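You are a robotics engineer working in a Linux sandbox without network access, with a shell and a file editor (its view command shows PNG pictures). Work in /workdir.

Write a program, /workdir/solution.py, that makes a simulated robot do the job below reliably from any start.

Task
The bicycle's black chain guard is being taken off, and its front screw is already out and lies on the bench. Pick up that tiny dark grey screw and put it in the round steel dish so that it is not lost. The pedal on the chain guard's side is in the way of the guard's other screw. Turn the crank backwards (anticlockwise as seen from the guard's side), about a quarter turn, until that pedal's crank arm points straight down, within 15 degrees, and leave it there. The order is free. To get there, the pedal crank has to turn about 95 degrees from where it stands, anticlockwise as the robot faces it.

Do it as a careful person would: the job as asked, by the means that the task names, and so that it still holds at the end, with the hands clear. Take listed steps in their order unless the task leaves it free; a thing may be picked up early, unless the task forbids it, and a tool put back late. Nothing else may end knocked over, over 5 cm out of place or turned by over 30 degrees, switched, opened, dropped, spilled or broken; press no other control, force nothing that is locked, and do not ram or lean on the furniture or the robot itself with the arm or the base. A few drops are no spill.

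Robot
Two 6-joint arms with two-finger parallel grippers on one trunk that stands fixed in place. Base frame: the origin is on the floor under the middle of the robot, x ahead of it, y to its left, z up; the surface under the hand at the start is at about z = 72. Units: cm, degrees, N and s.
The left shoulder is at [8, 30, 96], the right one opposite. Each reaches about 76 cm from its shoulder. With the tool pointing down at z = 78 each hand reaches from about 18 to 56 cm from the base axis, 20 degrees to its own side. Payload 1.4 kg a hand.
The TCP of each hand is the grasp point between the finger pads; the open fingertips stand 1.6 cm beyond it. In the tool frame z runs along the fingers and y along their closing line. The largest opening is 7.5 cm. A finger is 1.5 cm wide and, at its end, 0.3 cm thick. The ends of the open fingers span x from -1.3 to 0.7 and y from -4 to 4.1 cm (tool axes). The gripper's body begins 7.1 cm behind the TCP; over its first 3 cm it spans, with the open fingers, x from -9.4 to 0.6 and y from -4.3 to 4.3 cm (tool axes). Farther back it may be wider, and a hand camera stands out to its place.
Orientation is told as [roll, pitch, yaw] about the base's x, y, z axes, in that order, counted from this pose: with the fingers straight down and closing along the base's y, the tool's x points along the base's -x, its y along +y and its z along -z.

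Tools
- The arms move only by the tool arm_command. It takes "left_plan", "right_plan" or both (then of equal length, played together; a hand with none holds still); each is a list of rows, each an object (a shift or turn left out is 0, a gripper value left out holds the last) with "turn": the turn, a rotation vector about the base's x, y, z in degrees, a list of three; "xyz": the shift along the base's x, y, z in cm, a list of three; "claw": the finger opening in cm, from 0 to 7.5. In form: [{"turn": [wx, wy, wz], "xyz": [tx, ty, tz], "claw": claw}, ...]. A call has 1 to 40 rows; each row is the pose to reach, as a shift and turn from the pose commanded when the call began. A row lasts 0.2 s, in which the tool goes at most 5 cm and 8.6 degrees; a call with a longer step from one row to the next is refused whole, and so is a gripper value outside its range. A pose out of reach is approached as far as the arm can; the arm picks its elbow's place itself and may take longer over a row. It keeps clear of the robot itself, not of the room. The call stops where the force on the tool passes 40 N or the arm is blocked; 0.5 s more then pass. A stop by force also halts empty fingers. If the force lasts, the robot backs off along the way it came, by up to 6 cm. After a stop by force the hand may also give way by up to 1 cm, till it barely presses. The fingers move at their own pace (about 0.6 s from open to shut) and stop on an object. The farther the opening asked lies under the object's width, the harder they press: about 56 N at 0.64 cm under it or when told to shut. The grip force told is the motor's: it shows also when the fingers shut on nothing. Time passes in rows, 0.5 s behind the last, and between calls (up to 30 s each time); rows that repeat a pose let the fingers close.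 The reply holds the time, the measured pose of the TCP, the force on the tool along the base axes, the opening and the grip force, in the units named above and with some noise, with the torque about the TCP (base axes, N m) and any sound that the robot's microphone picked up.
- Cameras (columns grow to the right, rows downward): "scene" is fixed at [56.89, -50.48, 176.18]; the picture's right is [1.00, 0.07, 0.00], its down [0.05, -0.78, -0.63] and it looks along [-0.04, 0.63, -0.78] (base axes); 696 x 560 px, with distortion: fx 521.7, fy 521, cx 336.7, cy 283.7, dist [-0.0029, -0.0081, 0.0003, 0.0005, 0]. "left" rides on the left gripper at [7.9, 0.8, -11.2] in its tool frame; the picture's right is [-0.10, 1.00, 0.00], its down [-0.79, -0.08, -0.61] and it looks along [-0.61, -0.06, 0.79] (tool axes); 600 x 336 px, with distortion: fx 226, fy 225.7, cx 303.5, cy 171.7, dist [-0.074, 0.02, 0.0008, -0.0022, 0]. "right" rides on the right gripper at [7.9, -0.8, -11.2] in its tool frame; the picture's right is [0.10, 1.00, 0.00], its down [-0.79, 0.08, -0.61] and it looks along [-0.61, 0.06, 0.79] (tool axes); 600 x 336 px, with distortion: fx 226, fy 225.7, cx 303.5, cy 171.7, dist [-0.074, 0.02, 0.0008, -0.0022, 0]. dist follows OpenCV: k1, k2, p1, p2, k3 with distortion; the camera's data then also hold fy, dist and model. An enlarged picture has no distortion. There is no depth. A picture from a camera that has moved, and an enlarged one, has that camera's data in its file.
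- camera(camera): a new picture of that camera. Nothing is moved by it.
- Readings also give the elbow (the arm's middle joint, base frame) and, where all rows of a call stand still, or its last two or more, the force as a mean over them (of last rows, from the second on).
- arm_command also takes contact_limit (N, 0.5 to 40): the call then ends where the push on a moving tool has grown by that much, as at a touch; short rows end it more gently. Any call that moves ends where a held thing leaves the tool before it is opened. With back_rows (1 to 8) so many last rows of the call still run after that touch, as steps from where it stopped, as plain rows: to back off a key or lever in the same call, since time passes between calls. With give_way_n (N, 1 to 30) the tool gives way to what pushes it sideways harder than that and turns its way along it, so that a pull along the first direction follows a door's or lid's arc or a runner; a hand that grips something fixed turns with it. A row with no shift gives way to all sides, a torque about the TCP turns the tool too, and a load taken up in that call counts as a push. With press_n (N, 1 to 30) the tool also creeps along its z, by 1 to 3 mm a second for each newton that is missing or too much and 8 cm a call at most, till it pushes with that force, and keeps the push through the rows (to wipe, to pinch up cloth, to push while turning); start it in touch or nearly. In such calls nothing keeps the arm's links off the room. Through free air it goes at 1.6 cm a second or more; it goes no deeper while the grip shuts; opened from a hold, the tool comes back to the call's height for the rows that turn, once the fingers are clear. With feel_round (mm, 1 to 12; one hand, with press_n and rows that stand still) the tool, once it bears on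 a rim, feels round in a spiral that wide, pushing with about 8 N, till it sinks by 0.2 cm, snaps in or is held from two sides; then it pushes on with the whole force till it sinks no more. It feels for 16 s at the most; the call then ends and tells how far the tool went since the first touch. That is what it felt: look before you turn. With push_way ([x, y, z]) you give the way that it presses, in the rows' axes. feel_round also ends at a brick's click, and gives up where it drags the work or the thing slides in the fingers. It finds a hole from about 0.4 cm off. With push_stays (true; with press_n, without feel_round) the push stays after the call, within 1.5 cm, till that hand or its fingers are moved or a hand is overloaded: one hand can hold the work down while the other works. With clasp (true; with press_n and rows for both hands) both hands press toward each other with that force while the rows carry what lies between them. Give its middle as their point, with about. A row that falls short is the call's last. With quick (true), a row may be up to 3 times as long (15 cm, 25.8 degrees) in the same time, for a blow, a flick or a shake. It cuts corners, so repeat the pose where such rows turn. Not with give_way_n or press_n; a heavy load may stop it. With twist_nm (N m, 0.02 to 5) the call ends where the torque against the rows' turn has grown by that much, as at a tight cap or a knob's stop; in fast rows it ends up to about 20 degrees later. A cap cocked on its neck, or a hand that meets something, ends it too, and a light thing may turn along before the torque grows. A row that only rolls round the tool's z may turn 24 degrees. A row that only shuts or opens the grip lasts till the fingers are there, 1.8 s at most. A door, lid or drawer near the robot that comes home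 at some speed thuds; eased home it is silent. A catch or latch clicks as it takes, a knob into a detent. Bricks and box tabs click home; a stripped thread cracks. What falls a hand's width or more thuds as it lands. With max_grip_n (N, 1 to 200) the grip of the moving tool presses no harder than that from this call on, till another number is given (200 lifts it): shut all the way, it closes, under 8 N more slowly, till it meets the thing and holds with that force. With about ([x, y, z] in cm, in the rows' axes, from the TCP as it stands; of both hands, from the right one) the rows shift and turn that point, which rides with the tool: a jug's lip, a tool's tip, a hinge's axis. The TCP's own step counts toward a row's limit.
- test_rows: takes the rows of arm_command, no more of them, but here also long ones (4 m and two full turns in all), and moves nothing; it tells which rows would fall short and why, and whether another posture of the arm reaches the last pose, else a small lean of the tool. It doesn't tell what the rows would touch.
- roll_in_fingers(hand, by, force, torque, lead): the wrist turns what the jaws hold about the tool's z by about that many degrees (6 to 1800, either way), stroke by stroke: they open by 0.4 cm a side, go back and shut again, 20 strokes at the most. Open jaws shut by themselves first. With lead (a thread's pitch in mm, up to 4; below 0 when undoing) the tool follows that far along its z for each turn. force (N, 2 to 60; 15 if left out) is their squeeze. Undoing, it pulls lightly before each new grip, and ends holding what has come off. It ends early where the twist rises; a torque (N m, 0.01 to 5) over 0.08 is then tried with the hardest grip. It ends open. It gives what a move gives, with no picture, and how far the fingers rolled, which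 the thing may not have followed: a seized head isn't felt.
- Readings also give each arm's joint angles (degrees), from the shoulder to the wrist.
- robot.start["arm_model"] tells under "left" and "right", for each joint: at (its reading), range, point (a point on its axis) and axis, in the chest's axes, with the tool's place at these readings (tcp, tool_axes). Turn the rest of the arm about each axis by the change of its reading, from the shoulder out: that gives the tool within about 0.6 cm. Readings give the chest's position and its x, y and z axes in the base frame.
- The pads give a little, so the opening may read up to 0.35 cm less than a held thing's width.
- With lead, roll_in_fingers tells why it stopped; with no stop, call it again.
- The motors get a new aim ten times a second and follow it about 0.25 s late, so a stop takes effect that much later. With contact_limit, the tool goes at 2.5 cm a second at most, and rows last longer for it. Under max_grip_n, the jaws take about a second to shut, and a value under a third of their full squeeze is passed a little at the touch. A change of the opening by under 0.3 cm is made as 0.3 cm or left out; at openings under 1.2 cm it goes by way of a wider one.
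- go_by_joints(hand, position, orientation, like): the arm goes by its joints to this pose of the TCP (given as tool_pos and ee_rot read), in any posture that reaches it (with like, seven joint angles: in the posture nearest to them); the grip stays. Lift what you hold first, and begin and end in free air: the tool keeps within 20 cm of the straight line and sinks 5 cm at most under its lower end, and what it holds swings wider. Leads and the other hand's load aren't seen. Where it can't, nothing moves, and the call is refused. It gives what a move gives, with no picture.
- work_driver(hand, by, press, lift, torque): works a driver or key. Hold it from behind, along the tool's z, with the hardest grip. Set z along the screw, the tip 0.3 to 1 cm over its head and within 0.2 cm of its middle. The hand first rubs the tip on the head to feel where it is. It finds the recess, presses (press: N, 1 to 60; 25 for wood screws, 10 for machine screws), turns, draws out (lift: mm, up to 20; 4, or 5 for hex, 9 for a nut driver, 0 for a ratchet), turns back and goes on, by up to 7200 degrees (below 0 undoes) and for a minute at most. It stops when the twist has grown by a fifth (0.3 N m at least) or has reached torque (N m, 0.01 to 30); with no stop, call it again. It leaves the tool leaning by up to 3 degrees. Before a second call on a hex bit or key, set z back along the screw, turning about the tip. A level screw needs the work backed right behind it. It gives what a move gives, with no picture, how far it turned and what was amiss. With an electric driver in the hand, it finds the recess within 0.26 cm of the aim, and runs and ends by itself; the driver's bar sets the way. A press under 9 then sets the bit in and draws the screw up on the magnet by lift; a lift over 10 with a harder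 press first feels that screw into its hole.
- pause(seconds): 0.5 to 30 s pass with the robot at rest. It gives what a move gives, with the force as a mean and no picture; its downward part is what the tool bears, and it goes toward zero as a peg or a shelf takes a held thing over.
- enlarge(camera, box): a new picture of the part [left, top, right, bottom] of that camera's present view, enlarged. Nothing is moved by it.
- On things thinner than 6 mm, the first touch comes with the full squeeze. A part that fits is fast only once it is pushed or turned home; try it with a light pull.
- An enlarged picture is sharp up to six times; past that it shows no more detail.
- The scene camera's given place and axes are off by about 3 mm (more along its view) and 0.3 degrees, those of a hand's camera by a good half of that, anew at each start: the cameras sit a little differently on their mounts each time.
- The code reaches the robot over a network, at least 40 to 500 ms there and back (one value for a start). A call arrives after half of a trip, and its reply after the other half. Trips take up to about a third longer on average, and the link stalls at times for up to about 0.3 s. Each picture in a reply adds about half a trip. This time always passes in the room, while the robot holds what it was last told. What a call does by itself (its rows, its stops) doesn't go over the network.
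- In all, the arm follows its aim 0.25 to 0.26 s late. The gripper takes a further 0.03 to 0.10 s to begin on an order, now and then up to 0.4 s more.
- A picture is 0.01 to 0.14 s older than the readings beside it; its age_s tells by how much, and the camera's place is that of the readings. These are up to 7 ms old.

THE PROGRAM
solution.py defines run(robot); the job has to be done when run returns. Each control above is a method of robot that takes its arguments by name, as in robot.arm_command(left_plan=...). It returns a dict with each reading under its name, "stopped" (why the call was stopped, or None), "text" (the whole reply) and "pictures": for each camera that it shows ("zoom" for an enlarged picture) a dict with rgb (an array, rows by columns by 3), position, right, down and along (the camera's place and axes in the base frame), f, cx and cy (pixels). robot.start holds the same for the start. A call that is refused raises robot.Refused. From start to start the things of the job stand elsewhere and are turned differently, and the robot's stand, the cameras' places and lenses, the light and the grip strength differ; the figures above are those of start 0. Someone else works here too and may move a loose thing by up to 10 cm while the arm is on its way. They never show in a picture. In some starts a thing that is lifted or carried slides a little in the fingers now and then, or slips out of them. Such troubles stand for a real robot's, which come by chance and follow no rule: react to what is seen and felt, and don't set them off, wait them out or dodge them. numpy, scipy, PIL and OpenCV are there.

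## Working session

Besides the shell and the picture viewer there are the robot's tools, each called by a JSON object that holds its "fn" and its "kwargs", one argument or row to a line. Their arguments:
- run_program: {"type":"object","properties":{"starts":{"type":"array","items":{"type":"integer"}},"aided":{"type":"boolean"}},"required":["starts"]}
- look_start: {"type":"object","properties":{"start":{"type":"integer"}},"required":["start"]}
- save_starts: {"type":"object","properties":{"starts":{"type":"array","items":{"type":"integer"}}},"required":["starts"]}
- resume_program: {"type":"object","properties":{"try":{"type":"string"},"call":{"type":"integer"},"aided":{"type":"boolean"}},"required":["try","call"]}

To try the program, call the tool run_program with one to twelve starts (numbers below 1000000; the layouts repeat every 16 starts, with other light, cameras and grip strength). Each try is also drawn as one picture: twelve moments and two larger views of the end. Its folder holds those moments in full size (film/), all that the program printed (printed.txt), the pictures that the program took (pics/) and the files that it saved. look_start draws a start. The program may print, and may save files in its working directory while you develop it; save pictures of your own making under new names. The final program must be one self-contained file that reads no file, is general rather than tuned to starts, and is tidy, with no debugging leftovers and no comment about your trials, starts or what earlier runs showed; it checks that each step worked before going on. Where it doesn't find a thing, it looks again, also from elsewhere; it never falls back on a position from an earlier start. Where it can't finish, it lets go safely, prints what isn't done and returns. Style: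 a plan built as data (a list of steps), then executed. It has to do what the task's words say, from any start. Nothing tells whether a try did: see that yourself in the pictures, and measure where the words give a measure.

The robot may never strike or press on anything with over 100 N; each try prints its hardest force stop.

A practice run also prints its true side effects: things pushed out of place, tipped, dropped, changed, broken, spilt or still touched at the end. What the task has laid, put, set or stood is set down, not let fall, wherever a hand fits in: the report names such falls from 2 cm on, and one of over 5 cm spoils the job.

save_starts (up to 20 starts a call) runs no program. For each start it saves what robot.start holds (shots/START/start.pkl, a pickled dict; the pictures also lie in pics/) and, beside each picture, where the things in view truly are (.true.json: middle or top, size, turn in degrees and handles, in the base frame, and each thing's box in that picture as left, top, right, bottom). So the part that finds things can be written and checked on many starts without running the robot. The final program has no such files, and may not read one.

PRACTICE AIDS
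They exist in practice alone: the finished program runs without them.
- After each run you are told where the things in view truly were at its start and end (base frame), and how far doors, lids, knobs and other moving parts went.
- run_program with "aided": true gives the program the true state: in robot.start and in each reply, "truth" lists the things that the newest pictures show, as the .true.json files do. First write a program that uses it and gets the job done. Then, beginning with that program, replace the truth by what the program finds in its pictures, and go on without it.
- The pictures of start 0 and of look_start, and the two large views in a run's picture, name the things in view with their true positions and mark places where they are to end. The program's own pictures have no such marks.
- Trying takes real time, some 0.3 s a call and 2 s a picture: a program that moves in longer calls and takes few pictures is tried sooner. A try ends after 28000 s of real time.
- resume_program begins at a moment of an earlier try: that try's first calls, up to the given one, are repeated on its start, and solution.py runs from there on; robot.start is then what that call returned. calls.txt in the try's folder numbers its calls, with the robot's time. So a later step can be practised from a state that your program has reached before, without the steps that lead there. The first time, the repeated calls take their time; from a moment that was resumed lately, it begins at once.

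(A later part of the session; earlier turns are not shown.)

```bash
cd /workdir && cat src/1_see.py
```

```text
"""Put the chain guard's loose screw in the steel dish, then turn the near pedal straight down.

All places are kept in the scene camera's frame.  The hands' readings are some degrees off, so
every hand picture is matched against the scene camera's view of the bench's pattern, which tells
where that hand truly is.  Units: cm and degrees.
"""
from collections import namedtuple
from copy import copy
from itertools import product
from operator import itemgetter

import cv2
import numpy as np
from scipy.optimize import least_squares
from scipy.spatial.transform import Rotation

BENCH_Z = 72.0
WORK_X, WORK_Y = (32.0, 88.0), (-56.0, 32.0)    # the part of the bench that is searched
UP = np.array([0.0, 0.0, 1.0])

HEAD_RADIUS, HEAD_HEIGHT = 0.5, 0.4
SHANK_RADIUS, SHANK_LENGTH = 0.26, 1.1

RIM_RADIUS, FLOOR_RADIUS, FOOT_RADIUS = 7.4, 6.35, 6.0
DISH_HEIGHT, DISH_FLOOR = 4.25, 1.35
WALL_SLOPE = 19.0                               # off the vertical

CRANK_LENGTH = 17.9
AXLE_HEIGHT = 33.8                              # over the bench
PEDAL_HALF = np.array([4.2, 3.3, 1.15])         # along its spindle, across its tread, thickness
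RING_RADIUS = 10.0
ARM_DEPTH, RING_DEPTH, FRAME_DEPTH = 6.4, 10.4, 14.9    # behind the pedal's middle
BICYCLE_BOXES = [                               # middle (behind the pedal, along y, over the axle), half size
    ((FRAME_DEPTH, 44, 20), (7, 56, 31)),           # chain ring, guard and stays
    ((FRAME_DEPTH + 7, -50, 22), (13, 50, 28)),     # down tube, mudguard and far pedal
    ((FRAME_DEPTH - 1, -63, 0), (5, 35, 40)),       # front wheel
    ((FRAME_DEPTH, 55, 0), (4, 35, 40))]            # rear wheel
CRANK_DOWN = -90.0                              # crank angles count from +y towards +z


class Trouble(Exception):
    """A step did not work."""


# ---------------------------------------------------------------- geometry

def spun(axis, degrees):
    """Rotation matrices about a unit axis (or many) by an angle (or many)."""
    vectors = np.asarray(axis, float) * np.asarray(degrees, float)[..., None]
    matrices = Rotation.from_rotvec(vectors.reshape(-1, 3), degrees=True).as_matrix()
    return matrices.reshape(vectors.shape[:-1] + (3, 3))


def turn_matrix(vector):
    return Rotation.from_rotvec(vector, degrees=True).as_matrix()


def turn_vector(matrix):
    return Rotation.from_matrix(matrix).as_rotvec(degrees=True)


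def level(heading):
    """The level unit vector with this heading."""
    angle = np.radians(heading)
    return np.stack([np.cos(angle), np.sin(angle), 0 * angle], -1)


def unit(vector):
    return vector / np.linalg.norm(vector, axis=-1, keepdims=True)


def in_work_area(point):
    return WORK_X[0] < point[0] < WORK_X[1] and WORK_Y[0] < point[1] < WORK_Y[1]


def blur(image, sigma):
    return cv2.GaussianBlur(image, (0, 0), sigma)


def disc(width):
    return cv2.getStructuringElement(cv2.MORPH_ELLIPSE, (width, width))


def edges_of(image, clear=None):
    """The image's slopes, squared as complex numbers so that an edge counts alike from either side.

    With `clear`, all slopes from that steepness on count as 1."""
    slope = (cv2.Scharr(image, -1, 1, 0) + 1j * cv2.Scharr(image, -1, 0, 1)) / 32
    edges = np.atleast_3d(slope ** 2).mean(-1)
    return edges / np.maximum(np.abs(edges), clear ** 2) if clear else edges


class View:
    """A picture and the camera that took it."""

    def __init__(self, picture):
        self.rgb = np.ascontiguousarray(picture["rgb"], np.uint8)
        self.size = np.array(self.rgb.shape[1::-1])
        self.eye = np.array(picture["position"], float)
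        self.axes = np.array([picture["right"], picture["down"], picture["along"]], float)
        self.focal = np.array([picture["f"], picture.get("fy", picture["f"])], float)
        self.centre = np.array([picture["cx"], picture["cy"]], float)
        self.dist = picture.get("dist")

    def moved(self, turn, pivot, shift):
        view = copy(self)
        view.eye = pivot + turn @ (self.eye - pivot) + shift
        view.axes = self.axes @ turn.T
        return view

    def distort(self, xy):
        if self.dist is None:
            return xy
        k1, k2, p1, p2, k3 = self.dist
        x, y = np.moveaxis(np.clip(xy, -3, 3), -1, 0)
        r2 = x * x + y * y
        gain = 1 + r2 * (k1 + r2 * (k2 + r2 * k3))
        bent = np.stack([x * gain + 2 * p1 * x * y + p2 * (r2 + 2 * x * x),
                         y * gain + 2 * p2 * x * y + p1 * (r2 + 2 * y * y)], -1)
        return np.where(r2[..., None] < 4, bent, 10 * xy)

    def project(self, points):
        local = (np.asarray(points, float) - self.eye) @ self.axes.T
        xy = local[..., :2] / np.maximum(local[..., 2:], 1e-2)
        return self.centre + self.focal * self.distort(xy)

    def on_plane(self, pixels, z):
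        seen = (np.asarray(pixels, float) - self.centre) / self.focal
        xy = seen
        for _ in range(0 if self.dist is None else 6):
            xy = xy + seen - self.distort(xy)
        rays = xy @ self.axes[:2] + self.axes[2]
        return self.eye + rays * (z - self.eye[2]) / np.minimum(rays[..., 2:], -1e-2)

    def sample(self, image, points):
        """The image's values at a 2-D array of places in the room, and which are in view."""
        pixels = self.project(points)
        inside = np.all((pixels >= 0) & (pixels <= self.size - 1), -1)
        pixels = np.clip(pixels, -1, self.size).astype(np.float32)
        values = cv2.remap(image, pixels, None, cv2.INTER_LINEAR, borderMode=cv2.BORDER_REPLICATE)
        return values, inside

    def scale_at(self, point):
        """Pixels to the centimetre at that place."""
        return self.focal[0] / max((point - self.eye) @ self.axes[2], 1.0)

    def box_round(self, points):
        """The picture's box that holds these places, or None if they are out of view."""
        pixels = self.project(points)
        low = np.clip(np.floor(pixels.min(0)), 0, self.size)
        high = np.clip(np.ceil(pixels.max(0)), 0, self.size)
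        return [int(edge) for edge in (*low, *high)] if np.all(high - low >= 8) else None


# ---------------------------------------------------------------- where a hand camera truly is

def bright_part(rgb):
    grey = blur(rgb.max(-1), 1)
    return cv2.erode((grey > 0.55 * np.percentile(grey, 80)).astype(np.uint8), np.ones((5, 5)))


def pattern(rgb, valid):
    """The bench's veins, freed of shading and colour cast."""
    logs = np.log(rgb.astype(np.float32) + 8)
    weight = valid.astype(np.float32)[..., None]
    layers = np.stack([2 * (logs[..., 0] - logs[..., 2]), logs.mean(-1)], -1) * weight
    fine, coarse = (blur(layers, s) / (blur(weight, s)[..., None] + 1e-4) for s in (1, 6))
    return np.clip(fine - coarse, -0.15, 0.15) * weight


def peak_offset(before, peak, after):
    return 0.5 * (before - after) / min(before - 2 * peak + after, -1e-9)


def match_bench(view, references, reach, half):
    """Bench points known from the reference views, and the pixels at which `view` shows them."""
    width, height = view.size
    ground = view.on_plane(np.stack(np.meshgrid(np.arange(width), np.arange(height)), -1), BENCH_Z)
    near = np.linalg.norm(ground - view.eye, axis=-1) < min(150, 7 * (view.eye[2] - BENCH_Z))
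    expected, known = np.zeros((height, width, 2), np.float32), np.zeros((height, width), bool)
    for reference in references:
        layers, inside = reference.sample(np.dstack([reference.rgb, bright_part(reference.rgb)]), ground)
        valid = inside & near & (layers[..., 3] > 0)
        expected[valid] = pattern(layers[..., :3], valid)[valid]
        known |= valid
    clear = bright_part(view.rgb)
    seen = np.pad(pattern(view.rgb, clear), ((reach, reach), (reach, reach), (0, 0)))
    points, pixels = [], []
    for v, u in product(range(half, height - half, 12), range(half, width - half, 16)):
        patch = np.s_[v - half:v + half + 1, u - half:u + half + 1]
        if known[patch].mean() < 0.8 or clear[patch].mean() < 0.7:
            continue
        window = seen[v - half:v + half + 1 + 2 * reach, u - half:u + half + 1 + 2 * reach]
        fit = cv2.matchTemplate(window, expected[patch], cv2.TM_CCOEFF_NORMED)
        j, i = np.unravel_index(np.argmax(fit), fit.shape)
        if fit[j, i] > 0.5 and 0 < min(i, j) and max(i, j) < 2 * reach:
            points.append(ground[v, u])
            pixels.append([u + i - reach + peak_offset(*fit[j, i - 1:i + 2]),
                           v + j - reach + peak_offset(*fit[j - 1:j + 2, i])])
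    return np.array(points), np.array(pixels)


def register(view, references, pivot, doubt):
    """The turn about `pivot` and the shift that lay `view` onto the bench's pattern, or None.

    `doubt` is how many degrees the view may be off."""
    def misses(change):
        placed = view.moved(turn_matrix(change[:3]), pivot, change[3:])
        return placed.project(points) - pixels

    def residuals(change, softness):
        miss = misses(change)
        length = np.linalg.norm(miss, axis=1, keepdims=True) + 1e-9
        robust = miss / length * np.sqrt(np.log1p((length / softness) ** 2))
        return np.r_[robust.ravel(), change[:3] / doubt, change[3:] / 0.7]

    change = np.zeros(6)
    for reach, half in ((int(12 + 3 * doubt), 20), (10, 16), (5, 14)):
        placed = view.moved(turn_matrix(change[:3]), pivot, change[3:])
        points, pixels = match_bench(placed, references, reach, half)
        if len(points) < 12:
            return None
        for softness in (reach / 3, max(1.0, reach / 10)):
            change = least_squares(residuals, change, args=(softness,), max_nfev=40).x
    agreeing = np.linalg.norm(misses(change), axis=1) < 1.5
    if agreeing.sum() < 25 or agreeing.mean() < 0.5 or np.linalg.norm(change[3:]) > 4:
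        return None
    return turn_matrix(change[:3]), change[3:]


# ---------------------------------------------------------------- the dish

def circle_votes(view, grid, radius):
    """For each middle on a level grid, the share of a circle round it along which the view shows an edge."""
    cell = grid[0, 1, 0] - grid[0, 0, 0]
    span = cell * np.arange(-round(radius / cell) - 3, round(radius / cell) + 4)
    offset = span[None] + 1j * span[:, None]
    ring = np.exp(-0.5 * ((np.abs(offset) - radius) / 0.15) ** 2)
    kernel = ring / ring.sum() * np.exp(2j * np.angle(offset))
    grey, inside = view.sample(np.log(blur(view.rgb.mean(-1, dtype=np.float32), 0.7) + 8), grid)
    edges = inside * edges_of(grey, 0.04)
    return sum(cv2.filter2D(np.float32(part(edges)), -1, np.float32(part(kernel)), borderType=cv2.BORDER_CONSTANT)
               for part in (np.real, np.imag)).clip(0, 1)


def find_dish(views, last_seen=None):
    """The middle of the dish's foot, from the circles that its rim and its floor make; None if unseen."""
    xs, ys = (np.arange(low - 8, high + 8, 0.2) for low, high in (WORK_X, WORK_Y))
    grid = np.stack(np.broadcast_arrays(xs[None], ys[:, None], BENCH_Z), -1)
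    votes = np.array([np.sqrt(circle_votes(view, grid + DISH_HEIGHT * UP, RIM_RADIUS)
                              * (circle_votes(view, grid + DISH_FLOOR * UP, FLOOR_RADIUS) + 0.1)) for view in views])
    bonus = 1 if last_seen is None else 1 + (np.linalg.norm(grid - last_seen, axis=-1) < 1)
    j, i = np.unravel_index(np.argmax(bonus * (votes ** 2).sum(0)), votes.shape[1:])
    log("dish", xs[i], ys[j], votes[:, j, i], [v[np.hypot(xs[None] - xs[i], ys[:, None] - ys[j]) > 2].max() for v in votes])  # DEV
    return grid[j, i] if votes[:, j, i].max() > 0.5 else None


# ---------------------------------------------------------------- the screw

# foot: the floor under its middle; heading: from its tip to its head, None if it stands upright
Screw = namedtuple("Screw", "foot head heading likeness")
DOUBTFUL = 0.55                                 # a likeness up to this says nothing


def darkening(rgb, window):
    """How much darker than its surroundings each pixel is in all three colours, from 0 to 1."""
    around = cv2.medianBlur(rgb, int(np.clip(window, 5, 250)) | 1).astype(np.float32)
    return 1 - ((blur(rgb.astype(np.float32), 0.7) + 4) / (around + 4)).max(-1)


def in_dish(place, dish):
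    return np.linalg.norm((place - dish)[:2]) < FLOOR_RADIUS


def find_specks(view, dish):
    """Places on the bench or in the dish where the view shows a lone dark spot of about the screw's size."""
    middle = view.on_plane(view.size / 2, BENCH_Z)
    dark = darkening(view.rgb, 5 * max(view.scale_at(middle), view.focal[0] / 200))
    mask = cv2.morphologyEx(np.uint8(dark > 0.3), cv2.MORPH_CLOSE, np.ones((3, 3)))
    count, _, stats, centres = cv2.connectedComponentsWithStats(mask)
    grey = view.rgb.max(-1)
    bench = np.percentile(grey, 80)
    circle = level(np.arange(0, 360, 15))[None] * 1.8
    specks = []
    for (left, top, width, height, area), centre in zip(stats[1:count], centres[1:count]):
        place = view.on_plane(centre, BENCH_Z + DISH_FLOOR + 0.6) - 0.6 * UP
        if not in_dish(place, dish):
            place = view.on_plane(centre, BENCH_Z + 0.6) - 0.6 * UP
        scale = view.scale_at(place)
        if not (in_work_area(place) and 0.1 < area / scale ** 2 < 2.5 and max(width, height) < 3.4 * scale):
            continue
        surroundings, _ = view.sample(grey, place + 0.6 * UP + circle)
        if np.percentile(surroundings, 35) > 0.5 * bench:
            specks.append((dark[top:top + height, left:left + width].max() * min(area / scale ** 2, 0.6), place))
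    return [place for _, place in sorted(specks, key=lambda speck: -speck[0])]


def screw_shape(heading):
    """The head's height, and the edge points of the head and of the shank about the head's middle."""
    if heading is None:
        axis, height = UP, SHANK_LENGTH + HEAD_HEIGHT / 2
    else:
        axis = unit(SHANK_LENGTH * level(heading) + (HEAD_RADIUS - SHANK_RADIUS) * UP)
        height = HEAD_RADIUS * np.hypot(*axis[:2]) + HEAD_HEIGHT / 2 * axis[2]
    spokes = spun(axis, np.arange(0, 360, 20)) @ level((heading or 0) + 90)
    ends = (HEAD_HEIGHT / 2, -HEAD_HEIGHT / 2, -HEAD_HEIGHT / 2 - SHANK_LENGTH)
    return height, [np.vstack([radius * spokes + end * axis for end in pair])
                    for radius, pair in ((HEAD_RADIUS, ends[:2]), (SHANK_RADIUS, ends[1:]))]


def facing(view, place):
    """Two unit vectors that span the plane square to the line of sight to that place."""
    sight = unit(place - view.eye)
    across = unit(np.cross(sight, UP + 1e-3))
    return np.array([across, np.cross(sight, across)])


def standing_out(crop, contrast):
    """How much each pixel belongs to a small thing that is dark, or sharply drawn like the shiny head."""
    dark = cv2.morphologyEx(np.clip((contrast - 0.12) / 0.22, 0, 1), cv2.MORPH_CLOSE, disc(7))
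    grey = np.log(crop.mean(-1, dtype=np.float32) + 8)
    sharp = np.clip((np.abs(blur(grey, 0.7) - blur(grey, 2)) - 0.03) / 0.04, 0, 1)
    sharp = cv2.erode(cv2.morphologyEx(sharp, cv2.MORPH_CLOSE, disc(9)), disc(3))
    chequer = np.float32(0.12 * (np.indices(dark.shape).sum(0) % 2))    # makes faint spots fit badly
    return np.maximum(cv2.morphologyEx(dark, cv2.MORPH_TOPHAT, disc(25)), sharp) + chequer


def silhouette_fit(spots, edges, silhouette):
    """How well a silhouette matches the spots by its area and the edges by its outline, at each shift."""
    outline = edges_of(silhouette)
    layers = [np.float32(np.dstack([field.real, field.imag])) for field in (edges, outline / np.abs(outline).sum())]
    return (0.6 * cv2.matchTemplate(spots, silhouette, cv2.TM_CCOEFF_NORMED)
            + 0.4 * cv2.matchTemplate(*layers, cv2.TM_CCORR))


def screw_fits(view, place, reach=1.2):
    """For each way that the screw may stand or lie, its best fit to the spot near `place` on the floor."""
    scale, half = 20, 26                        # pixels to the centimetre; half a template's width
    inner = np.s_[16:-16, 16:-16]
    for reach in (reach, 0.6):
        middle = place + 0.7 * UP
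        sight, frame = unit(middle - view.eye), facing(view, middle)
        radius = half + int(reach * scale)
        steps = np.arange(-radius - 16, radius + 17) / scale
        smooth = blur(view.rgb, max(0.3, 0.4 * view.scale_at(middle) / scale))
        crop, _ = view.sample(smooth, middle + np.stack(np.meshgrid(steps, steps), -1) @ frame)
        contrast = darkening(crop, 3.2 * scale)
        spots = standing_out(crop, contrast)[inner]
        edges = edges_of(np.log(blur(np.float32(crop), 0.8) + 8), 0.03)[inner]
        fits = []
        for heading in [None, *range(0, 360, 15)]:
            height, parts = screw_shape(heading)
            head = height * UP + (0 if heading is None else SHANK_LENGTH / 2 * level(heading))
            template = np.zeros((2 * half + 1,) * 2, np.uint8)
            for part in parts:
                rays = place + head + part - view.eye
                flat = rays * ((middle - view.eye) @ sight / (rays @ sight))[:, None] @ frame.T
                hull = cv2.convexHull(np.int32(np.rint(8 * (flat * scale + half))))
                cv2.fillConvexPoly(template, hull, 255, shift=3)
            _, likeness, _, corner = cv2.minMaxLoc(silhouette_fit(spots, edges, blur(np.float32(template), 1.0)))
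            through = middle + (np.array(corner) + half - radius) / scale @ frame
            foot = view.on_plane(view.project(through), middle[2]) - 0.7 * UP
            fits.append(Screw(foot, foot + head, heading, likeness))
        place = likeliest(fits).foot
    darkest = contrast[inner][radius - 12:radius + 13, radius - 12:radius + 13].max()
    log("fit", likeliest(fits)[::2], likeliest(fits).likeness, "standing", fits[0].likeness, "contrast", darkest)  # DEV
    keep_picture(np.hstack([crop[inner], np.uint8(np.dstack([spots * 225] * 3))]))  # DEV
    return fits if darkest > 0.42 else [fit._replace(likeness=0.0) for fit in fits]


def likeliest(screws):
    return max(screws, key=lambda screw: screw.likeness)


def evidence(view, fits, dish):
    """How much these fits speak for a screw; little if the spot is the edge of some larger thing."""
    screw = likeliest(fits)
    middle = screw.foot + 0.7 * UP
    ring = middle + 1.4 * level(np.arange(0, 360, 5))[None, :, :2] @ facing(view, middle)
    green, _ = view.sample(blur(view.rgb[..., 1], max(0.3, 0.06 * view.scale_at(middle))), ring)
    alone = in_dish(screw.foot, dish) or green.min() > 0.6 * np.percentile(green, 70)
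    return max(screw.likeness - DOUBTFUL, 0) * (1 if alone else 0.4)


def agreed_screw(sightings):
    """The last sighting's fit for the way of standing or lying that all sightings agree on best.

    From one side alone, a standing screw looks like one that lies with its head away."""
    likeness = np.array([[fit.likeness for fit in fits] for fits in sightings])
    feet = np.array([[fit.foot for fit in fits] for fits in sightings])
    spread = np.linalg.norm(feet - feet.mean(0), axis=-1)
    agreement = (likeness - 0.1 * spread).sum(0)
    log("agreed", len(sightings), "standing", agreement[0], "lying", agreement[1:].max(), 15 * np.argmax(agreement[1:]), "spread", spread[:, np.argmax(agreement)])  # DEV
    return sightings[-1][np.argmax(agreement)]


# ---------------------------------------------------------------- the crank

class Crank:
    """The near crank; rows of `values` hold the pedal's middle, the axle's heading, the crank's
    angle and the tread's slant."""

    def __init__(self, values):
        self.values = np.asarray(values, float)
        self.pedal = self.values[..., :3]
        self.heading, self.angle, self.slant = np.moveaxis(self.values[..., 3:], -1, 0)
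        self.frame = spun(UP, self.heading)
        self.axle = self.frame[..., 0]
        self.arm_frame = self.frame @ spun([1, 0, 0], self.angle)
        self.pedal_frame = self.frame @ spun([1, 0, 0], self.slant)
        self.hub = self.pedal - CRANK_LENGTH * self.arm_frame[..., 1]    # in the pedal's plane
        self.arm_middle = (self.pedal + self.hub) / 2 + ARM_DEPTH * self.axle

    def turned(self, angle, slant):
        pedal = self.hub + CRANK_LENGTH * (self.frame @ spun([1, 0, 0], angle))[..., 1]
        return Crank(np.r_[pedal, self.heading, angle, slant])

    def faces(self, place):
        """Whether that place is on this crank's side of the bicycle."""
        return (place - self.hub) @ self.axle < FRAME_DEPTH + 3

    def obstacles(self):
        """Boxes (middle, frame, half size) round the pedal, its arm and the rest of the bicycle."""
        return [(self.pedal, self.pedal_frame, PEDAL_HALF + [2.5, 0.5, 0.5]),
                (self.arm_middle, self.arm_frame, np.array([1.5, 11, 2])),
                *((self.hub + self.frame @ middle, self.frame, np.array(half)) for middle, half in BICYCLE_BOXES)]

    def outline(self, eye, margin, count):
        """Points just inside and just outside the outlines that `eye` sees, and their weights."""
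        boxes = [(self.pedal, self.pedal_frame, PEDAL_HALF, 1.0),
                 (self.arm_middle, self.arm_frame, np.array([0.5, 7.5, 0.65]), 0.5)]
        inner, outer, weights = [], [], []
        for middle, frame, half, worth in boxes:
            sight = np.einsum("nij,ni->nj", frame, eye - middle)
            back = frame.transpose(0, 2, 1)
            for along, signs in product(range(3), product((-1, 1), repeat=2)):
                out = np.roll([0, *signs], along)
                edge = np.tile(out * half, (count, 1))
                edge[:, along] = half[along] * ((2 * np.arange(count) + 1) / count - 1)
                inner.append(middle[:, None] + (edge - out * np.minimum(margin, 0.8 * half)) @ back)
                outer.append(middle[:, None] + (edge + out * margin) @ back)
                on_outline = (sight * out > half).sum(1) == 1
                length = 2 * half[along] * np.sqrt(1 - unit(sight)[:, along] ** 2)
                weights.append(np.repeat((worth * on_outline * length / count)[:, None], count, 1))
        spokes = spun([1, 0, 0], np.linspace(-170, -40, 5 * count))[..., 1] @ self.frame.transpose(0, 2, 1)
        ring = self.hub + RING_DEPTH * self.axle
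        inner.append(ring[:, None] + (RING_RADIUS - margin) * spokes)
        outer.append(ring[:, None] + (RING_RADIUS + margin) * spokes)
        square_on = np.abs((unit(eye - ring) * self.axle).sum(1))
        weights.append(np.repeat(square_on[:, None] * 3.2 / count, 5 * count, 1))
        return [np.concatenate(parts, 1) for parts in (inner, outer, weights)]


def crank_scorer(views, margin, count):
    """A function that tells, for each view, the length of cranks' outlines that is dark on bright."""
    darkness = []
    for view in views:
        grey = view.rgb.mean(-1, dtype=np.float32)
        dark = np.clip((0.55 - grey / np.percentile(grey, 85)) / 0.2, 0, 1).astype(np.float32)
        scale = view.scale_at(np.array([60.0, 10.0, BENCH_Z + AXLE_HEIGHT]))
        darkness.append(blur(dark, np.clip(0.5 * margin * scale, 0.6, 12)))

    def score(values):
        scores = []
        for start in range(0, len(values), 4000):
            cranks, block = Crank(values[start:start + 4000]), []
            for view, dark in zip(views, darkness):
                inner, outer, weights = cranks.outline(view.eye, margin, count)
                (within, seen), (without, also_seen) = view.sample(dark, inner), view.sample(dark, outer)
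                block.append((weights * seen * also_seen * (1.5 * within - without - 0.5)).sum(1))
            scores.append(block)
        return np.hstack(scores)
    return score


def find_crank(views, hubs, angles, heading):
    """The crank that fits the views best, searched about these hubs and angles, or None."""
    arms = CRANK_LENGTH * (spun(UP, heading) @ spun([1, 0, 0], angles))[..., 1]
    values = np.array([[*(hub + arm), heading, angle, slant]
                       for hub in hubs for arm, angle in zip(arms, angles) for slant in (-45, 0, 45, 90)])
    ranked = values[np.argsort(-crank_scorer(views, 1.0, 2)(values).sum(0))]
    rivals = []
    while len(rivals) < 6 and len(ranked):
        rivals.append(ranked[0])
        ranked = ranked[(np.linalg.norm(ranked[:, :3] - ranked[0, :3], axis=1) > 3) | (ranked[:, 5] != ranked[0, 5])]
    random = np.random.default_rng(0)
    for margin, kept in ((0.7, 3), (0.4, 2), (0.2, 1)):
        score = crank_scorer(views, margin, 5)
        for shrink in (1, 0.8, 0.6, 0.5, 0.4):
            for index, rival in enumerate(rivals):
                tries = rival + random.normal(size=(250, 6)) * [1, 1, 1, 4, 5, 18] * margin * shrink
                rivals[index] = tries[np.argsort(-score(tries).sum(0))[:10]].mean(0)
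        scores = score(np.array(rivals))
        order = np.argsort(-scores.sum(0))[:kept]
        log("cranks", np.array(rivals)[order], scores.sum(0))  # DEV
        rivals, support = [rivals[index] for index in order], scores[:, order[0]]
    log("crank", rivals[0], support)  # DEV
    return Crank(rivals[0]) if np.sort(support)[-2:].min() > 6 and support.sum() > 22 else None
```

```bash
cd /workdir && cat src/2_move.py; cat dev/build.sh; ls runs/021_start90052; cat runs/021_start90052/log.txt | head -80
```

```text
# ---------------------------------------------------------------- the hands

Pose = namedtuple("Pose", "place axes")         # the TCP and, as columns, the tool's axes; one or many

DOWNWARD = np.diag([-1.0, 1.0, -1.0])
TOE = np.array([0.6, 0.0, 1.6])                 # the fingertips' lowest edge, in tool axes
TIP_WIDTH = 1.2
WRIST_CROSS = np.array([-4.4, 0.0, -16.6])      # where the last two joint axes meet, in tool axes
UPPER_ARM, FOREARM, WRIST_LINK = 26.4, 25.2, 7.4
MOST_LAG = np.array([0.8, 0.8, 1.5])            # how far a hand in free air trails its command
WIDE, NARROW = 7.5, 3.0                         # finger openings

# balls (x, y, z, radius) that cover the hand, in tool axes
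FINGER_BALLS = [(x, side * y, z, 0.6) for side in (-1, 1) for z in np.arange(1.0, -7, -1.3)
                for x in (0.1, z - 1.4) for y in (1.8, 2.1 - 0.3 * z)]
BODY_BALLS = [(x, y, z, 1.5) for x in (-7.9, -4.4, -0.9) for y in (-2.8, 0, 2.8) for z in (-8.6, -12)]
CAMERA_BALLS = [(x, y, z, 0.7) for y in (-2, 0, 2)
                for x, z in ((2, -11.5), (4, -12), (6.3, -12), (7.8, -11.5), (9.4, -10.9), (10, -11.7))]
HAND_BALLS = np.array(FINGER_BALLS + BODY_BALLS + CAMERA_BALLS + [(*WRIST_CROSS, 5.0)])
FOREARM_BALLS = np.arange(0, 21, 5)             # distances back from the wrist
MOTOR_BALL = 6.0                                # how far the wrist's motor stands out along its axis
BALL_RADII = np.r_[HAND_BALLS[:, 3], np.full(len(FOREARM_BALLS) + 1, 5.0)]


def aimed(heading, tilt, roll=0.0):
    """Tool axes with the fingers leaning by `tilt` from straight down towards `heading`."""
    return spun(UP, heading) @ spun([0, -1, 0], tilt) @ DOWNWARD @ spun(UP, roll)


def shifted(pose, shift):
    return Pose(pose.place + shift, pose.axes)


def height_of(pose):
    """How far the fingertips are over the bench."""
    return (pose.place + pose.axes @ TOE)[..., 2] - BENCH_Z


def at_height(pose, height):
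    return shifted(pose, (height - height_of(pose))[..., None] * UP)


def between(first, last, share):
    turn = Rotation.from_matrix(last.axes @ first.axes.swapaxes(-1, -2)).as_rotvec()
    return Pose(first.place + share * (last.place - first.place),
                Rotation.from_rotvec(share * turn).as_matrix() @ first.axes)


def pinch_pose(point, axes, rise):
    """The pose with these axes that has `point` in the middle of the pads, `rise` over the fingertips."""
    forward = unit(np.cross(axes[..., 1], UP))
    tilt = np.maximum(np.arcsin(-axes[..., 2:, 0]), 0.05)
    bevel = TIP_WIDTH * np.cos(tilt) + (rise - TIP_WIDTH * np.sin(tilt)) * np.tan(np.pi / 4 - tilt)
    lead = (np.minimum(np.minimum(rise / np.tan(tilt), bevel), 1.5) - rise * np.tan(tilt)) / 2
    return Pose(point - rise * UP - lead * forward - axes @ TOE, axes)


class Arm:
    """One arm.  Its poses are true ones: its readings are put right by its latest matched picture."""

    def __init__(self, robot, side):
        self.robot, self.side, self.readings = robot, side, robot.start
        self.sign = 1 if side == "left" else -1
        self.base = np.array([6.0, 30.0 * self.sign, 96.0])     # on the first joint's axis
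        self.rest = self.lookout(24, 30, 100, -30, 35)
        self.twist, self.offset, self.matched = np.eye(3), np.zeros(3), False
        self.aim = self.read_pose                               # the commanded pose, as it would read

    def lookout(self, x, y, z, heading, tilt):
        """A pose given as for the left arm, mirrored for the right one."""
        return Pose(np.array([x, y * self.sign, z], float), aimed(heading * self.sign, tilt))

    def bearing(self, place):
        """The heading from the shoulder to that place."""
        return np.degrees(np.arctan2(*(place - self.base)[1::-1]))

    @property
    def read_pose(self):
        turn = Rotation.from_euler("xyz", self.readings[self.side + "_ee_rot"], degrees=True)
        return Pose(np.array(self.readings[self.side + "_tool_pos"]), turn.as_matrix() @ DOWNWARD)

    @property
    def pose(self):
        return Pose(self.read_pose.place + self.offset, self.read_pose.axes @ self.twist)

    @property
    def opening(self):
        return self.readings[self.side + "_grip_width"]

    def command(self, rows, end, **options):
        """Play rows that end at the pose `end`, and check that they were played out."""
        self.readings = self.robot.arm_command(**{self.side + "_plan": rows}, **options)
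        trouble = self.readings["stopped"]
        if "out of reach" in self.readings["text"] and np.linalg.norm(end.place - self.read_pose.place) > 2.5:
            trouble = trouble or "short of its goal"
        self.aim = self.read_pose if trouble else end
        log_move(self); [log("SHORT", l) for l in self.readings["text"].split("\n") if "out of reach" in l]  # DEV
        if trouble:
            raise Trouble(f"the {self.side} arm was {trouble}")

    def go(self, *poses, step=3.0, **options):
        """Move in straight lines through these poses."""
        path = [self.aim]
        for pose in poses:
            first, last = path[-1], Pose(pose.place - self.offset, pose.axes @ self.twist.T)
            angle = np.linalg.norm(turn_vector(last.axes @ first.axes.T))
            count = int(max(np.linalg.norm(last.place - first.place) / step, angle / 6)) + 1
            path += [between(first, last, share) for share in np.arange(1, count + 1) / count]
        for start in range(1, len(path), 39):
            part = path[start:start + 39]
            self.command([{"xyz": (pose.place - self.aim.place).tolist(),
                           "turn": turn_vector(pose.axes @ self.aim.axes.T).tolist()}
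                          for pose in part + part[-1:]], part[-1], **options)

    def retire(self, *by_way_of):
        """Go to the rest pose.  The hand trails little there, so a larger lag is an error in `aim`."""
        self.go(*by_way_of, self.rest, step=2.0 if by_way_of else 3.0)
        place = self.read_pose.place
        self.aim = Pose(place + np.clip(self.aim.place - place, -0.6, 0.6), self.aim.axes)

    def miss(self, goal):
        """How far the goal still lies ahead, sideways and up."""
        across = unit(goal.axes[:, 1] * [1, 1, 0])
        return np.array([np.cross(across, UP), across, UP]) @ (goal.place - self.pose.place)

    def nudge(self, goal, step=1.0, **options):
        """Go there, aiming beyond it by as much as the soft joints now trail."""
        lag = np.clip(self.aim.place - self.read_pose.place, -MOST_LAG, MOST_LAG)
        self.go(shifted(goal, lag), step=step, **options)

    def settle(self, goal, tolerance, step=1.0):
        """Nudge the hand till it is near enough, ahead, sideways and up."""
        for _ in range(6):
            self.nudge(goal, step)
            if np.all(np.abs(self.miss(goal)) <= tolerance):
                return
        if np.any(np.abs(self.miss(goal)) > 2 * np.array(tolerance) + 0.6):
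            raise Trouble(f"the {self.side} hand did not get to its place")

    def set_fingers(self, opening, force=200):
        self.command([{"claw": opening}] * 8, self.aim, max_grip_n=force)

    def corrected(self, picture):
        """The view in a picture from this hand, with the camera where it truly is."""
        read = self.read_pose
        return View(picture).moved(read.axes @ self.twist @ read.axes.T, read.place, self.offset)

    def look(self, references):
        """The hand camera's view, matched to the bench's pattern; None if it does not match."""
        picture = self.robot.camera(camera=self.side)["pictures"][self.side]
        pose = self.pose
        change = register(self.corrected(picture), references, pose.place, 3 if self.matched else 6)
        log("look", self.side, None if change is None else (pose.axes.T @ turn_vector(change[0]), change[1]))  # DEV
        if change is None:
            keep_view("unmatched " + self.side, self.corrected(picture), pose)  # DEV
            return None
        self.twist = self.read_pose.axes.T @ change[0] @ pose.axes
        self.offset, self.matched = self.offset + change[1], True
        keep_view(self.side, self.corrected(picture), self.pose)  # DEV
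        return self.corrected(picture)

    def zoom(self, view, points):
        """An enlarged view of these places, which `view` of this hand shows; None if it does not."""
        box = view.box_round(points)
        return box and self.corrected(self.robot.enlarge(camera=self.side, box=box)["pictures"]["zoom"])

    def posture(self, pose):
        """The bends of elbow and wrist at these poses, and the middles of the balls that cover the arm."""
        axes = pose.axes @ self.twist.T
        cross = pose.place - self.offset + axes @ WRIST_CROSS
        outward = unit((cross - self.base) * [1, 1, 0])
        normal = np.cross(UP, outward)
        link = unit(axes[..., 2] - normal * (axes[..., 2] * normal).sum(-1, keepdims=True))
        shoulder, wrist = self.base + 2 * outward, cross - WRIST_LINK * link
        span = np.linalg.norm(wrist - shoulder, axis=-1, keepdims=True)
        bend = np.arccos(np.clip((span ** 2 - UPPER_ARM ** 2 - FOREARM ** 2) / (2 * UPPER_ARM * FOREARM), -1, 1))
        line = (wrist - shoulder) / span
        forearm = np.cos(bend / 2) * line - np.sin(bend / 2) * np.cross(line, normal)
        wrist_bend = np.arccos(np.clip((forearm * link).sum(-1), -1, 1))
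        hand = pose.place[..., None, :] + HAND_BALLS[:, :3] @ pose.axes.swapaxes(-1, -2)
        arm = wrist[..., None, :] - FOREARM_BALLS[:, None] * forearm[..., None, :]
        motor = (cross + MOTOR_BALL * np.cross(link, normal))[..., None, :]
        balls = np.concatenate([hand, arm + self.offset, motor + self.offset], -2)
        return np.degrees(bend[..., 0]), np.degrees(wrist_bend), balls


def box_distance(points, middle, frame, half):
    beyond = np.abs((points - middle) @ frame) - half
    return np.linalg.norm(np.maximum(beyond, 0), axis=-1) + np.minimum(beyond.max(-1), 0)


def clearance(balls, dish, crank):
    """The least room between the arm's balls and the bench, the dish's wall and the bicycle."""
    over_bench = np.where(np.arange(len(BALL_RADII)) < len(FINGER_BALLS), 99, balls[..., 2] - BENCH_Z)
    section = np.stack([np.linalg.norm((balls - dish)[..., :2], axis=-1) - FOOT_RADIUS, balls[..., 2] - BENCH_Z], -1)
    wall = np.array([RIM_RADIUS - FOOT_RADIUS, DISH_HEIGHT])
    to_wall = np.linalg.norm(section - np.clip(section @ wall / (wall @ wall), 0, 1)[..., None] * wall, axis=-1)
    return (np.min([over_bench, to_wall, *(box_distance(balls, *box) for box in crank.obstacles())], 0)
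            - BALL_RADII).min(-1)


def rate_routes(arm, route, dish, crank):
    """How comfortable the routes through these poses are, at most 2; minus infinity if not feasible."""
    poses = [between(first, last, share) for first, last in zip(route, route[1:]) for share in np.arange(1, 7) / 6]
    elbow, wrist, balls = (np.array(part) for part in zip(*map(arm.posture, poses)))
    room = clearance(balls, dish, crank)
    feasible = ((room > 0.4) & (elbow > 14) & (wrist < 95)).all(0)
    comfort = np.sqrt(np.clip(room.min(0) / 2.5, 0, 1)) + np.sqrt(np.clip((elbow[-1] - 14) / 30, 0, 1))
    return np.where(feasible, comfort, -np.inf)
#!/bin/sh
# dev/build.sh [final | inject-names...]
cd /workdir
if [ "$1" = final ]; then cat src/[0-9]*.py | grep -v '# DEV$' > solution.py; else cat src/[0-9]*.py dev/devlog.py > solution.py; echo "INJECT='$*'.split()" >> solution.py; fi
python3 -c "import ast;ast.parse(open('solution.py').read())" && wc -l solution.py
calls.txt
film
film.png
log.txt
moves.pkl
pics
printed.txt
solution.py
views.pkl
STEP get_clear
STEP map_bench
 l 74 [ 24.29 30.17 100.21] toe 26.56 lag [-0.29 -0.17 -0.21] F [ 2 -1 2] w 7.51  
 r 75 [ 24.28 -30.03 100.47] toe 26.82 lag [-0.28 0.03 -0.47] F [2 2 1] w 2.48  
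 l 78 [ 24.28 30.17 100.2 ] toe 26.55 lag [-0.28 -0.17 -0.2 ] F [2 0 2] w 7.51  
 r 79 [ 24.28 -30.03 100.45] toe 26.80 lag [-0.28 0.03 -0.45] F [2 0 2] w 2.48  
look left [[ 1.51 -0.33 -0.07] [-0.74 -0.33 -0.3 ]]
  view 0 left
look right [[-0.49 -0.15 2.48] [-0.68 0.18 -0.34]]
  view 1 right
  view 2 reference
  view 3 reference
  view 4 reference
  view 5 reference
  view 6 reference
STEP locate_crank
 l 84 [ 32.07 26.12 120.89] toe 47.36 lag [-0.07 -0.12 0.11] F [-2 2 -5] w 7.51  
 r 87 [ 31.99 -20.04 121.35] toe 47.82 lag [ 0.01 0.04 -0.35] F [-2 -1 -4] w 2.48  
look left [[-0.22 1.08 0. ] [-0.18 0.34 -0.32]]
  view 7 left
look right [[ 0.39 0.56 -0.01] [ 0.01 -0.22 -0.01]]
  view 8 right
  view 9 zoom
  view 10 zoom
  view 11 zoom
  view 12 crank
  view 13 crank
  view 14 crank
cranks [[ 54.31 17.89 106.82 -1.39 4.25 40.66] [ 54.33 17.79 106.8 -1.41 3.74 52.6 ] [ 54.19 17.78 106.72 -0.67 4.07 29.17]] [79.36 78.08 77.8 65.91 56.1 74.35]
cranks [[ 54.31 17.83 106.78 -1.34 4.04 36.35] [ 54.33 17.83 106.78 -1.24 4.15 35.81]] [79.61 78.91 79.72]
cranks [[ 54.31 17.93 106.87 -1.45 4.35 35.71]] [58.39 58.56]
crank [ 54.31 17.93 106.87 -1.45 4.35 35.71] [19.88 19.62 19.05]
TRUTH right pedal error [-0.49 -0.07 -0.23] true [54.80 18.00 107.10] 
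STEP make_room
STEP locate_screw
 l 96 [ 24.12 30.17 100.12] toe 26.46 lag [-0.12 -0.17 -0.12] F [ 2 -1 3] w 7.51  
 r 99 [ 23.98 -30.01 100.45] toe 26.80 lag [ 0.02 0.01 -0.45] F [2 2 2] w 2.48  
look left [[ 0.27 -0.89 0.02] [ 0.17 -0.35 0.35]]
  view 15 left
look right [[-0.43 -0.59 0.03] [-0.06 0.16 -0. ]]
  view 16 right
  view 17 survey
  view 18 survey
  view 19 survey
  view 20 survey
dish 57.20 -3.80 [0.88 0.83 0.76 0.73 0.59 0.64] [0.66 0.63 0.36 0.44 0.40 0.47]
fit [[61.04 5.43 72. ] 150] 0.47 standing 0.14 contrast 0.25 #k0
fit [[ 42.27 -26.6 72. ] 240] 0.47 standing 0.41 contrast 0.36 #k1
fit [[ 54.16 -27.44 72. ] 255] 0.39 standing 0.30 contrast 0.53 #k2
fit [[65.53 31.86 72. ] 135] 0.57 standing 0.33 contrast 0.49 #k3
fit [[ 57.1 -10.12 72. ] 345] 0.53 standing 0.26 contrast 0.39 #k4
fit [[57.67 6.44 72. ] 180] 0.50 standing 0.15 contrast 0.29 #k5
fit [[61.05 5.33 72. ] 165] 0.46 standing 0.15 contrast 0.39 #k6
fit [[65.49 31.84 72. ] 135] 0.51 standing 0.36 contrast 0.53 #k7
fit [[52.16 -6.9 72. ] 150] 0.42 standing 0.25 contrast 0.30 #k8
fit [[51.87 4.1 72. ] 45] 0.44 standing 0.16 contrast 0.33 #k9
fit [[ 57.39 -23.29 72. ] 255] 0.35 standing 0.28 contrast 0.38 #k10
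fit [[51.93 -0.69 73.35] 60] 0.34 standing 0.18 contrast 0.33 #k11
fit [[ 46.88 -35.29 72. ] None] 0.63 standing 0.63 contrast 0.50 #k12
fit [[52.41 2.92 72. ] None] 0.78 standing 0.78 contrast 0.71 #k13
fit [[ 41.34 -26.43 72. ] 285] 0.48 standing 0.27 contrast 0.42 #k14
fit [[ 47.82 -35.33 72. ] 150] 0.59 standing 0.29 contrast 0.40 #k15
fit [[ 41.3 -26.44 72. ] 285] 0.48 standing 0.27 contrast 0.42 #k16
  view 21 zoom
  view 22 zoom
  view 23 zoom
fit [[53.97 1.96 72. ] 30] 0.49 standing 0.15 contrast 0.37 #k17
fit [[52.52 2.64 72. ] None] 0.56 standing 0.56 contrast 0.55 #k18
fit [[52.4 3.05 72. ] None] 0.85 standing 0.85 contrast 0.70 #k19
  view 24 zoom
  view 25 zoom
fit [[ 46.93 -35.39 72. ] None] 0.60 standing 0.60 contrast 0.51 #k20
fit [[ 47.91 -35.28 72. ] 135] 0.61 standing 0.27 contrast 0.38 #k21
  view 26 zoom
  view 27 zoom
  view 28 zoom
fit [[65.6 31.79 72. ] 300] 0.48 standing 0.33 contrast 0.71 #k22
fit [[65.11 32.55 72. ] 120] 0.55 standing 0.25 contrast 0.66 #k23
fit [[67.73 33.11 72. ] 300] 0.65 standing 0.29 contrast 0.75 #k24
specks [[52.41 2.92 72. ] [ 46.88 -35.29 72. ] [65.53 31.86 72. ]] [0.12 0.02 0.10]
```

```bash
cd /workdir && grep -v '^fit\|  view' runs/021_start90052/log.txt | sed -n 38,140p; cat runs/021_start90052/printed.txt
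```

```text
specks [[65.53 31.86 72. ] [ 47.2 -36.07 72. ]] [0.03 0.02]
TROUBLE the screw was not found
STEP get_clear
STEP map_bench
 l 144 [ 24.21 30.18 100.22] toe 26.56 lag [-0.21 -0.18 -0.22] F [1 0 2] w 7.51  
 r 145 [ 24.22 -30. 100.5 ] toe 26.84 lag [-0.22 -0. -0.5 ] F [3 2 4] w 2.48  
 l 149 [ 32. 16.1 103.84] toe 30.13 lag [ 0. -0.1 0.16] F [-2 2 -2] w 7.51  
 r 151 [ 31.97 -16.04 104.31] toe 30.60 lag [ 0.03 0.04 -0.31] F [-3 -2 -3] w 2.48  
look left [[-1.25 0.76 0.42] [-0.21 0.51 -0.11]]
look right [[ 0.88 0.03 -0.19] [-0.13 -0.2 -0.13]]
STEP locate_crank
 l 156 [ 33.05 32.1 119.85] toe 46.32 lag [-0.05 -0.1 0.15] F [-2 -3 -4] w 7.51  
 r 159 [ 32.06 -16.01 120.4 ] toe 46.88 lag [-0.06 0.01 -0.4 ] F [0 0 0] w 2.48  
look left [[ 1.29 -1.05 -0.89] [ 0.07 -0.39 -0.38]]
look right [[-0.27 0.04 -0.41] [-0.35 0.15 -0.12]]
cranks [[ 54.19 17.87 106.83 -1.01 4.51 40.05] [ 54.15 17.87 106.78 -0.77 4.6 33.56] [ 54.22 17.6 107. -1.03 4.68 59.71]] [77.03 72.04 76.65 47.36 64.96 43.55]
cranks [[ 54.27 17.83 106.79 -0.73 4.56 36.2 ] [ 54.25 17.85 106.78 -0.42 4.91 37.29]] [74.63 74.25 73.96]
cranks [[ 54.21 17.96 106.92 -0.18 5.32 35.94]] [57.03 57.03]
crank [ 54.21 17.96 106.92 -0.18 5.32 35.94] [21.39 12.54 23.09]
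TRUTH right pedal error [-0.59 -0.04 -0.18] true [54.80 18.00 107.10] 
STEP make_room
wall left -10 40 -1 3.13 [51.32 -8.79 75.77]
wall right -20 35 -1 3.11 [ 57.3 -11.36 75.81]
 l 168 [ 23.98 30.04 100.05] toe 26.39 lag [ 0.02 -0.04 -0.05] F [0 1 2] w 7.51  
 r 170 [ 24.01 -30.05 100.38] toe 26.72 lag [-0.01 0.05 -0.38] F [2 0 2] w 2.48  
 l 173 [23.98 30.13 99.98] toe 26.32 lag [ 0.02 -0.13 0.02] F [ 0 -1 2] w 3.03  
 l 180 [48.23 -7.49 79.84] toe 6.32 lag [-0.09 0.01 -0.44] F [-5 5 1] w 3.03  
look left [[-0.68 1.12 1.56] [0.22 0.75 0.03]]
dish 57.00 -3.80 [0.7 0.75] [0.33 0.61]
TRUTH steel parts dish error [-0.9 -0.3 -2.1] true [57.90 -3.50 74.10] 0
 l 184 [48.68 -7.4 78.6 ] toe 5.08 lag [ 0. -0.33 -0.37] F [-4 4 2] w 3.03  
 l 186 [51.32 -9.23 75.94] toe 2.42 lag [ 0.01 0.11 -0.54] F [-4 5 2] w 3.03  
 l 188 [51.45 -8.93 75.79] toe 2.27 lag [-0.11 0.26 -0.55] F [ 1 -1 1] w 3.03  
 l 191 [51.8 -8.68 75.89] toe 2.38 lag [-0.46 0.01 -0.65] F [0 0 1] w 0.51  
 l 193 [51.75 -8.77 76. ] toe 2.50 lag [-0.41 0.1 0.24] F [ 7 -6 -3] w 0.51  
 l 196 [ 52.98 -10.44 76.14] toe 2.61 lag [ 0.46 -0.98 0.99] F [-6 9 0] w 0.51  
 l 198 [ 53.88 -11.47 76.13] toe 2.60 lag [ 0.44 -0.85 0.75] F [-12 13 1] w 0.51  
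 l 200 [ 54.23 -11.83 76.54] toe 3.02 lag [ 0.09 -0.49 0.34] F [-4 6 1] w 2.99  
 l 202 [ 50.97 -10.3 79.09] toe 5.56 lag [ 0.02 -0.31 1.05] F [ 6 -5 -1] w 2.99  
 l 209 [24.07 30.11 99.72] toe 26.06 lag [-0.07 -0.11 0.28] F [ 1 -3 2] w 2.99  
look left [[ 0.55 -1.35 -1.33] [-0.03 -0.85 0.28]]
dish 58.80 -6.40 [0.54 0.79] [0.40 0.59]
TRUTH steel parts dish error [-0.9 -0.4 -2.1] true [59.70 -6.00 74.10] 0
STEP locate_screw
 l 213 [ 31.86 16.13 103.92] toe 30.21 lag [ 0.14 -0.13 0.08] F [-2 2 -4] w 2.99  
 r 216 [ 31.92 -16.05 104.25] toe 30.55 lag [ 0.08 0.05 -0.25] F [-1 -4 -1] w 2.48  
look left [[-1.15 1.28 0.65] [-0.22 0.5 0.06]]
look right [[ 0.24 -0.03 0.41] [ 0.33 -0.14 0.11]]
dish 59.00 -6.20 [0.83 0.79 0.84 0.89 0.78 0.87] [0.64 0.59 0.57 0.56 0.61 0.61]
specks [[52.35 2.87 72. ] [ 47.57 -35.43 72. ] [65.53 31.86 72. ]] [0.90 0.05 0.05]
agreed 3 standing 2.53 lying 1.55 30 spread [0.02 0.1 0.08]
TRUTH steel parts dish error [-0.7 -0.2 -2.1] true [59.70 -6.00 74.10] 0
TRUTH front guard screw error [-0.69 -0.19 -0.7 ] true [53.10 3.10 72.70] 0
STEP plan_pick
pinch left [52.41 2.91 73.3 ] swing 0.00 tilt 45.00 rating 1.78 bend 85.62 room 2.12
pinch left [59. -6.2 74.75] swing 8.00 tilt 47.50 rating 1.78 bend 46.10 room 2.34
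pinch right [52.41 2.91 73.3 ] swing -56.00 tilt 45.00 rating 1.53 bend 43.71 room 1.80
pinch right [59. -6.2 74.75] swing -8.00 tilt 42.50 rating 1.83 bend 65.72 room 2.32
STEP approach_screw
 l 234 [ 24.3 30.14 100.17] toe 26.51 lag [-0.3 -0.14 -0.17] F [ 2 -3 0] w 2.99  
 r 236 [ 24.27 -30.13 100.54] toe 26.89 lag [-0.27 0.13 -0.54] F [1 0 2] w 2.48  
 l 238 [ 24.29 30.14 100.15] toe 26.49 lag [-0.29 -0.14 -0.15] F [ 2 -1 1] w 2.99  
 l 242 [48.35 5.54 82.7 ] toe 9.13 lag [ 0.1 -0.32 -0.14] F [-4 3 2] w 2.99  
look left [[0.39 0.2 0.04] [ 0.17 0.2 -0.19]]
dish 58.80 -6.40 [0.56 0.8 ] [0.34 0.56]
TRUTH steel parts dish error [-0.9 -0.4 -2.1] true [59.70 -6.00 74.10] 0
agreed 4 standing 3.36 lying 2.19 330 spread [0.04 0.08 0.09 0.06]
TRUTH front guard screw error [-0.78 -0.31 -0.7 ] true [53.10 3.10 72.70] 0
STEP straddle_screw
 l 247 [51.91 3.14 77.4 ] toe 3.84 lag [-0.08 -0.06 -0.54] F [-3 2 3] w 2.99  
look left [[0.02 0.06 0.03] [ 0.02 0.06 -0. ]]
dish 58.80 -6.40 [0.22 0.78] [0.27 0.51]
TRUTH steel parts dish error [-0.9 -0.4 -2.1] true [59.70 -6.00 74.10] 0
agreed 5 standing 4.11 lying 2.65 330 spread [0.06 0.07 0.1 0.05 0.05]
TRUTH front guard screw error [-0.77 -0.31 -0.7 ] true [53.10 3.10 72.70] 0
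 l 252 [51.82 3.18 75.81] toe 2.26 lag [-0.08 -0.16 -0.4 ] F [0 1 2] w 2.99  
miss [ 0.06 -0.08 -2.06]
 l 253 [51.74 3.19 74.57] toe 1.01 lag [ 0.01 -0.26 -0.32] F [-4 3 3] w 2.99  
miss [ 0.13 -0.05 -0.82]
 l 255 [51.72 3.12 73.74] toe 0.18 lag [ 0.12 -0.3 -0.31] F [-4 2 2] w 2.99  
miss [0.11 0.02 0.01]
look left [[0.01 0.05 0.03] [0.01 0.07 0.03]]
STEP lift_screw
 l 261 [51.88 2.97 73.81] toe 0.25 lag [-0.03 -0.09 -0.34] F [-2 2 2] w 0.88  
 l 264 [51.57 3.22 78.38] toe 4.81 lag [ 0.28 -0.34 1.14] F [-1 0 -2] w 0.88  
 l 265 [51.9 2.99 79.83] toe 6.26 lag [ 0.26 -0.36 1.17] F [ 0 1 -3] w 0.88  
STEP carry_screw
pinch left [58.8 -6.4 74.75] swing 8.00 tilt 47.50 rating 1.78 bend 46.71 room 2.34
 l 268 [58.39 -5.98 80.41] toe 6.89 lag [-0.15 -0.14 -0.58] F [-6 5 2] w 0.88  
look left [[-0.21 0.19 0.29] [ 0.02 0.04 -0.31]]
dish 58.80 -6.40 [0.65 0.67] [0.25 0.46]
TRUTH steel parts dish error [-0.9 -0.4 -2.1] true [59.70 -6.00 74.10] 0
STEP set_screw_down
 l 273 [58.4 -6.24 75.72] toe 2.21 lag [-0.32 -0.01 -1.03] F [-1 1 2] w 0.88  
 l 274 [58.26 -6.13 75.1 ] toe 1.59 lag [-0.34 0.01 -0.86] F [ 2 -1 2] w 0.88  
 l 276 [58.25 -6.12 75.06] toe 1.55 lag [-0.33 -0. -0.82] F [-1 2 1] w 2.52  
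 l 278 [58.05 -5.79 79.43] toe 5.89 lag [ 0.19 -0.32 1.39] F [-2 1 -3] w 2.52  
STEP check_screw
look left [[-0.01 0.09 0.03] [-0.09 -0.08 -0.09]]
dish 58.80 -6.40 [0.64 0.63] [0.31 0.47]
TRUTH steel parts dish error [-0.9 -0.4 -2.1] true [59.70 -6.00 74.10] 0
STEP get_clear
 l 284 [58. -5.9 79.45] toe 5.91 lag [ 0.15 -0.29 1.28] F [ 0 0 -2] w 2.52  
Trying to put the screw in the dish: the screw was not found.
The screw is in the dish and the crank points down.
```

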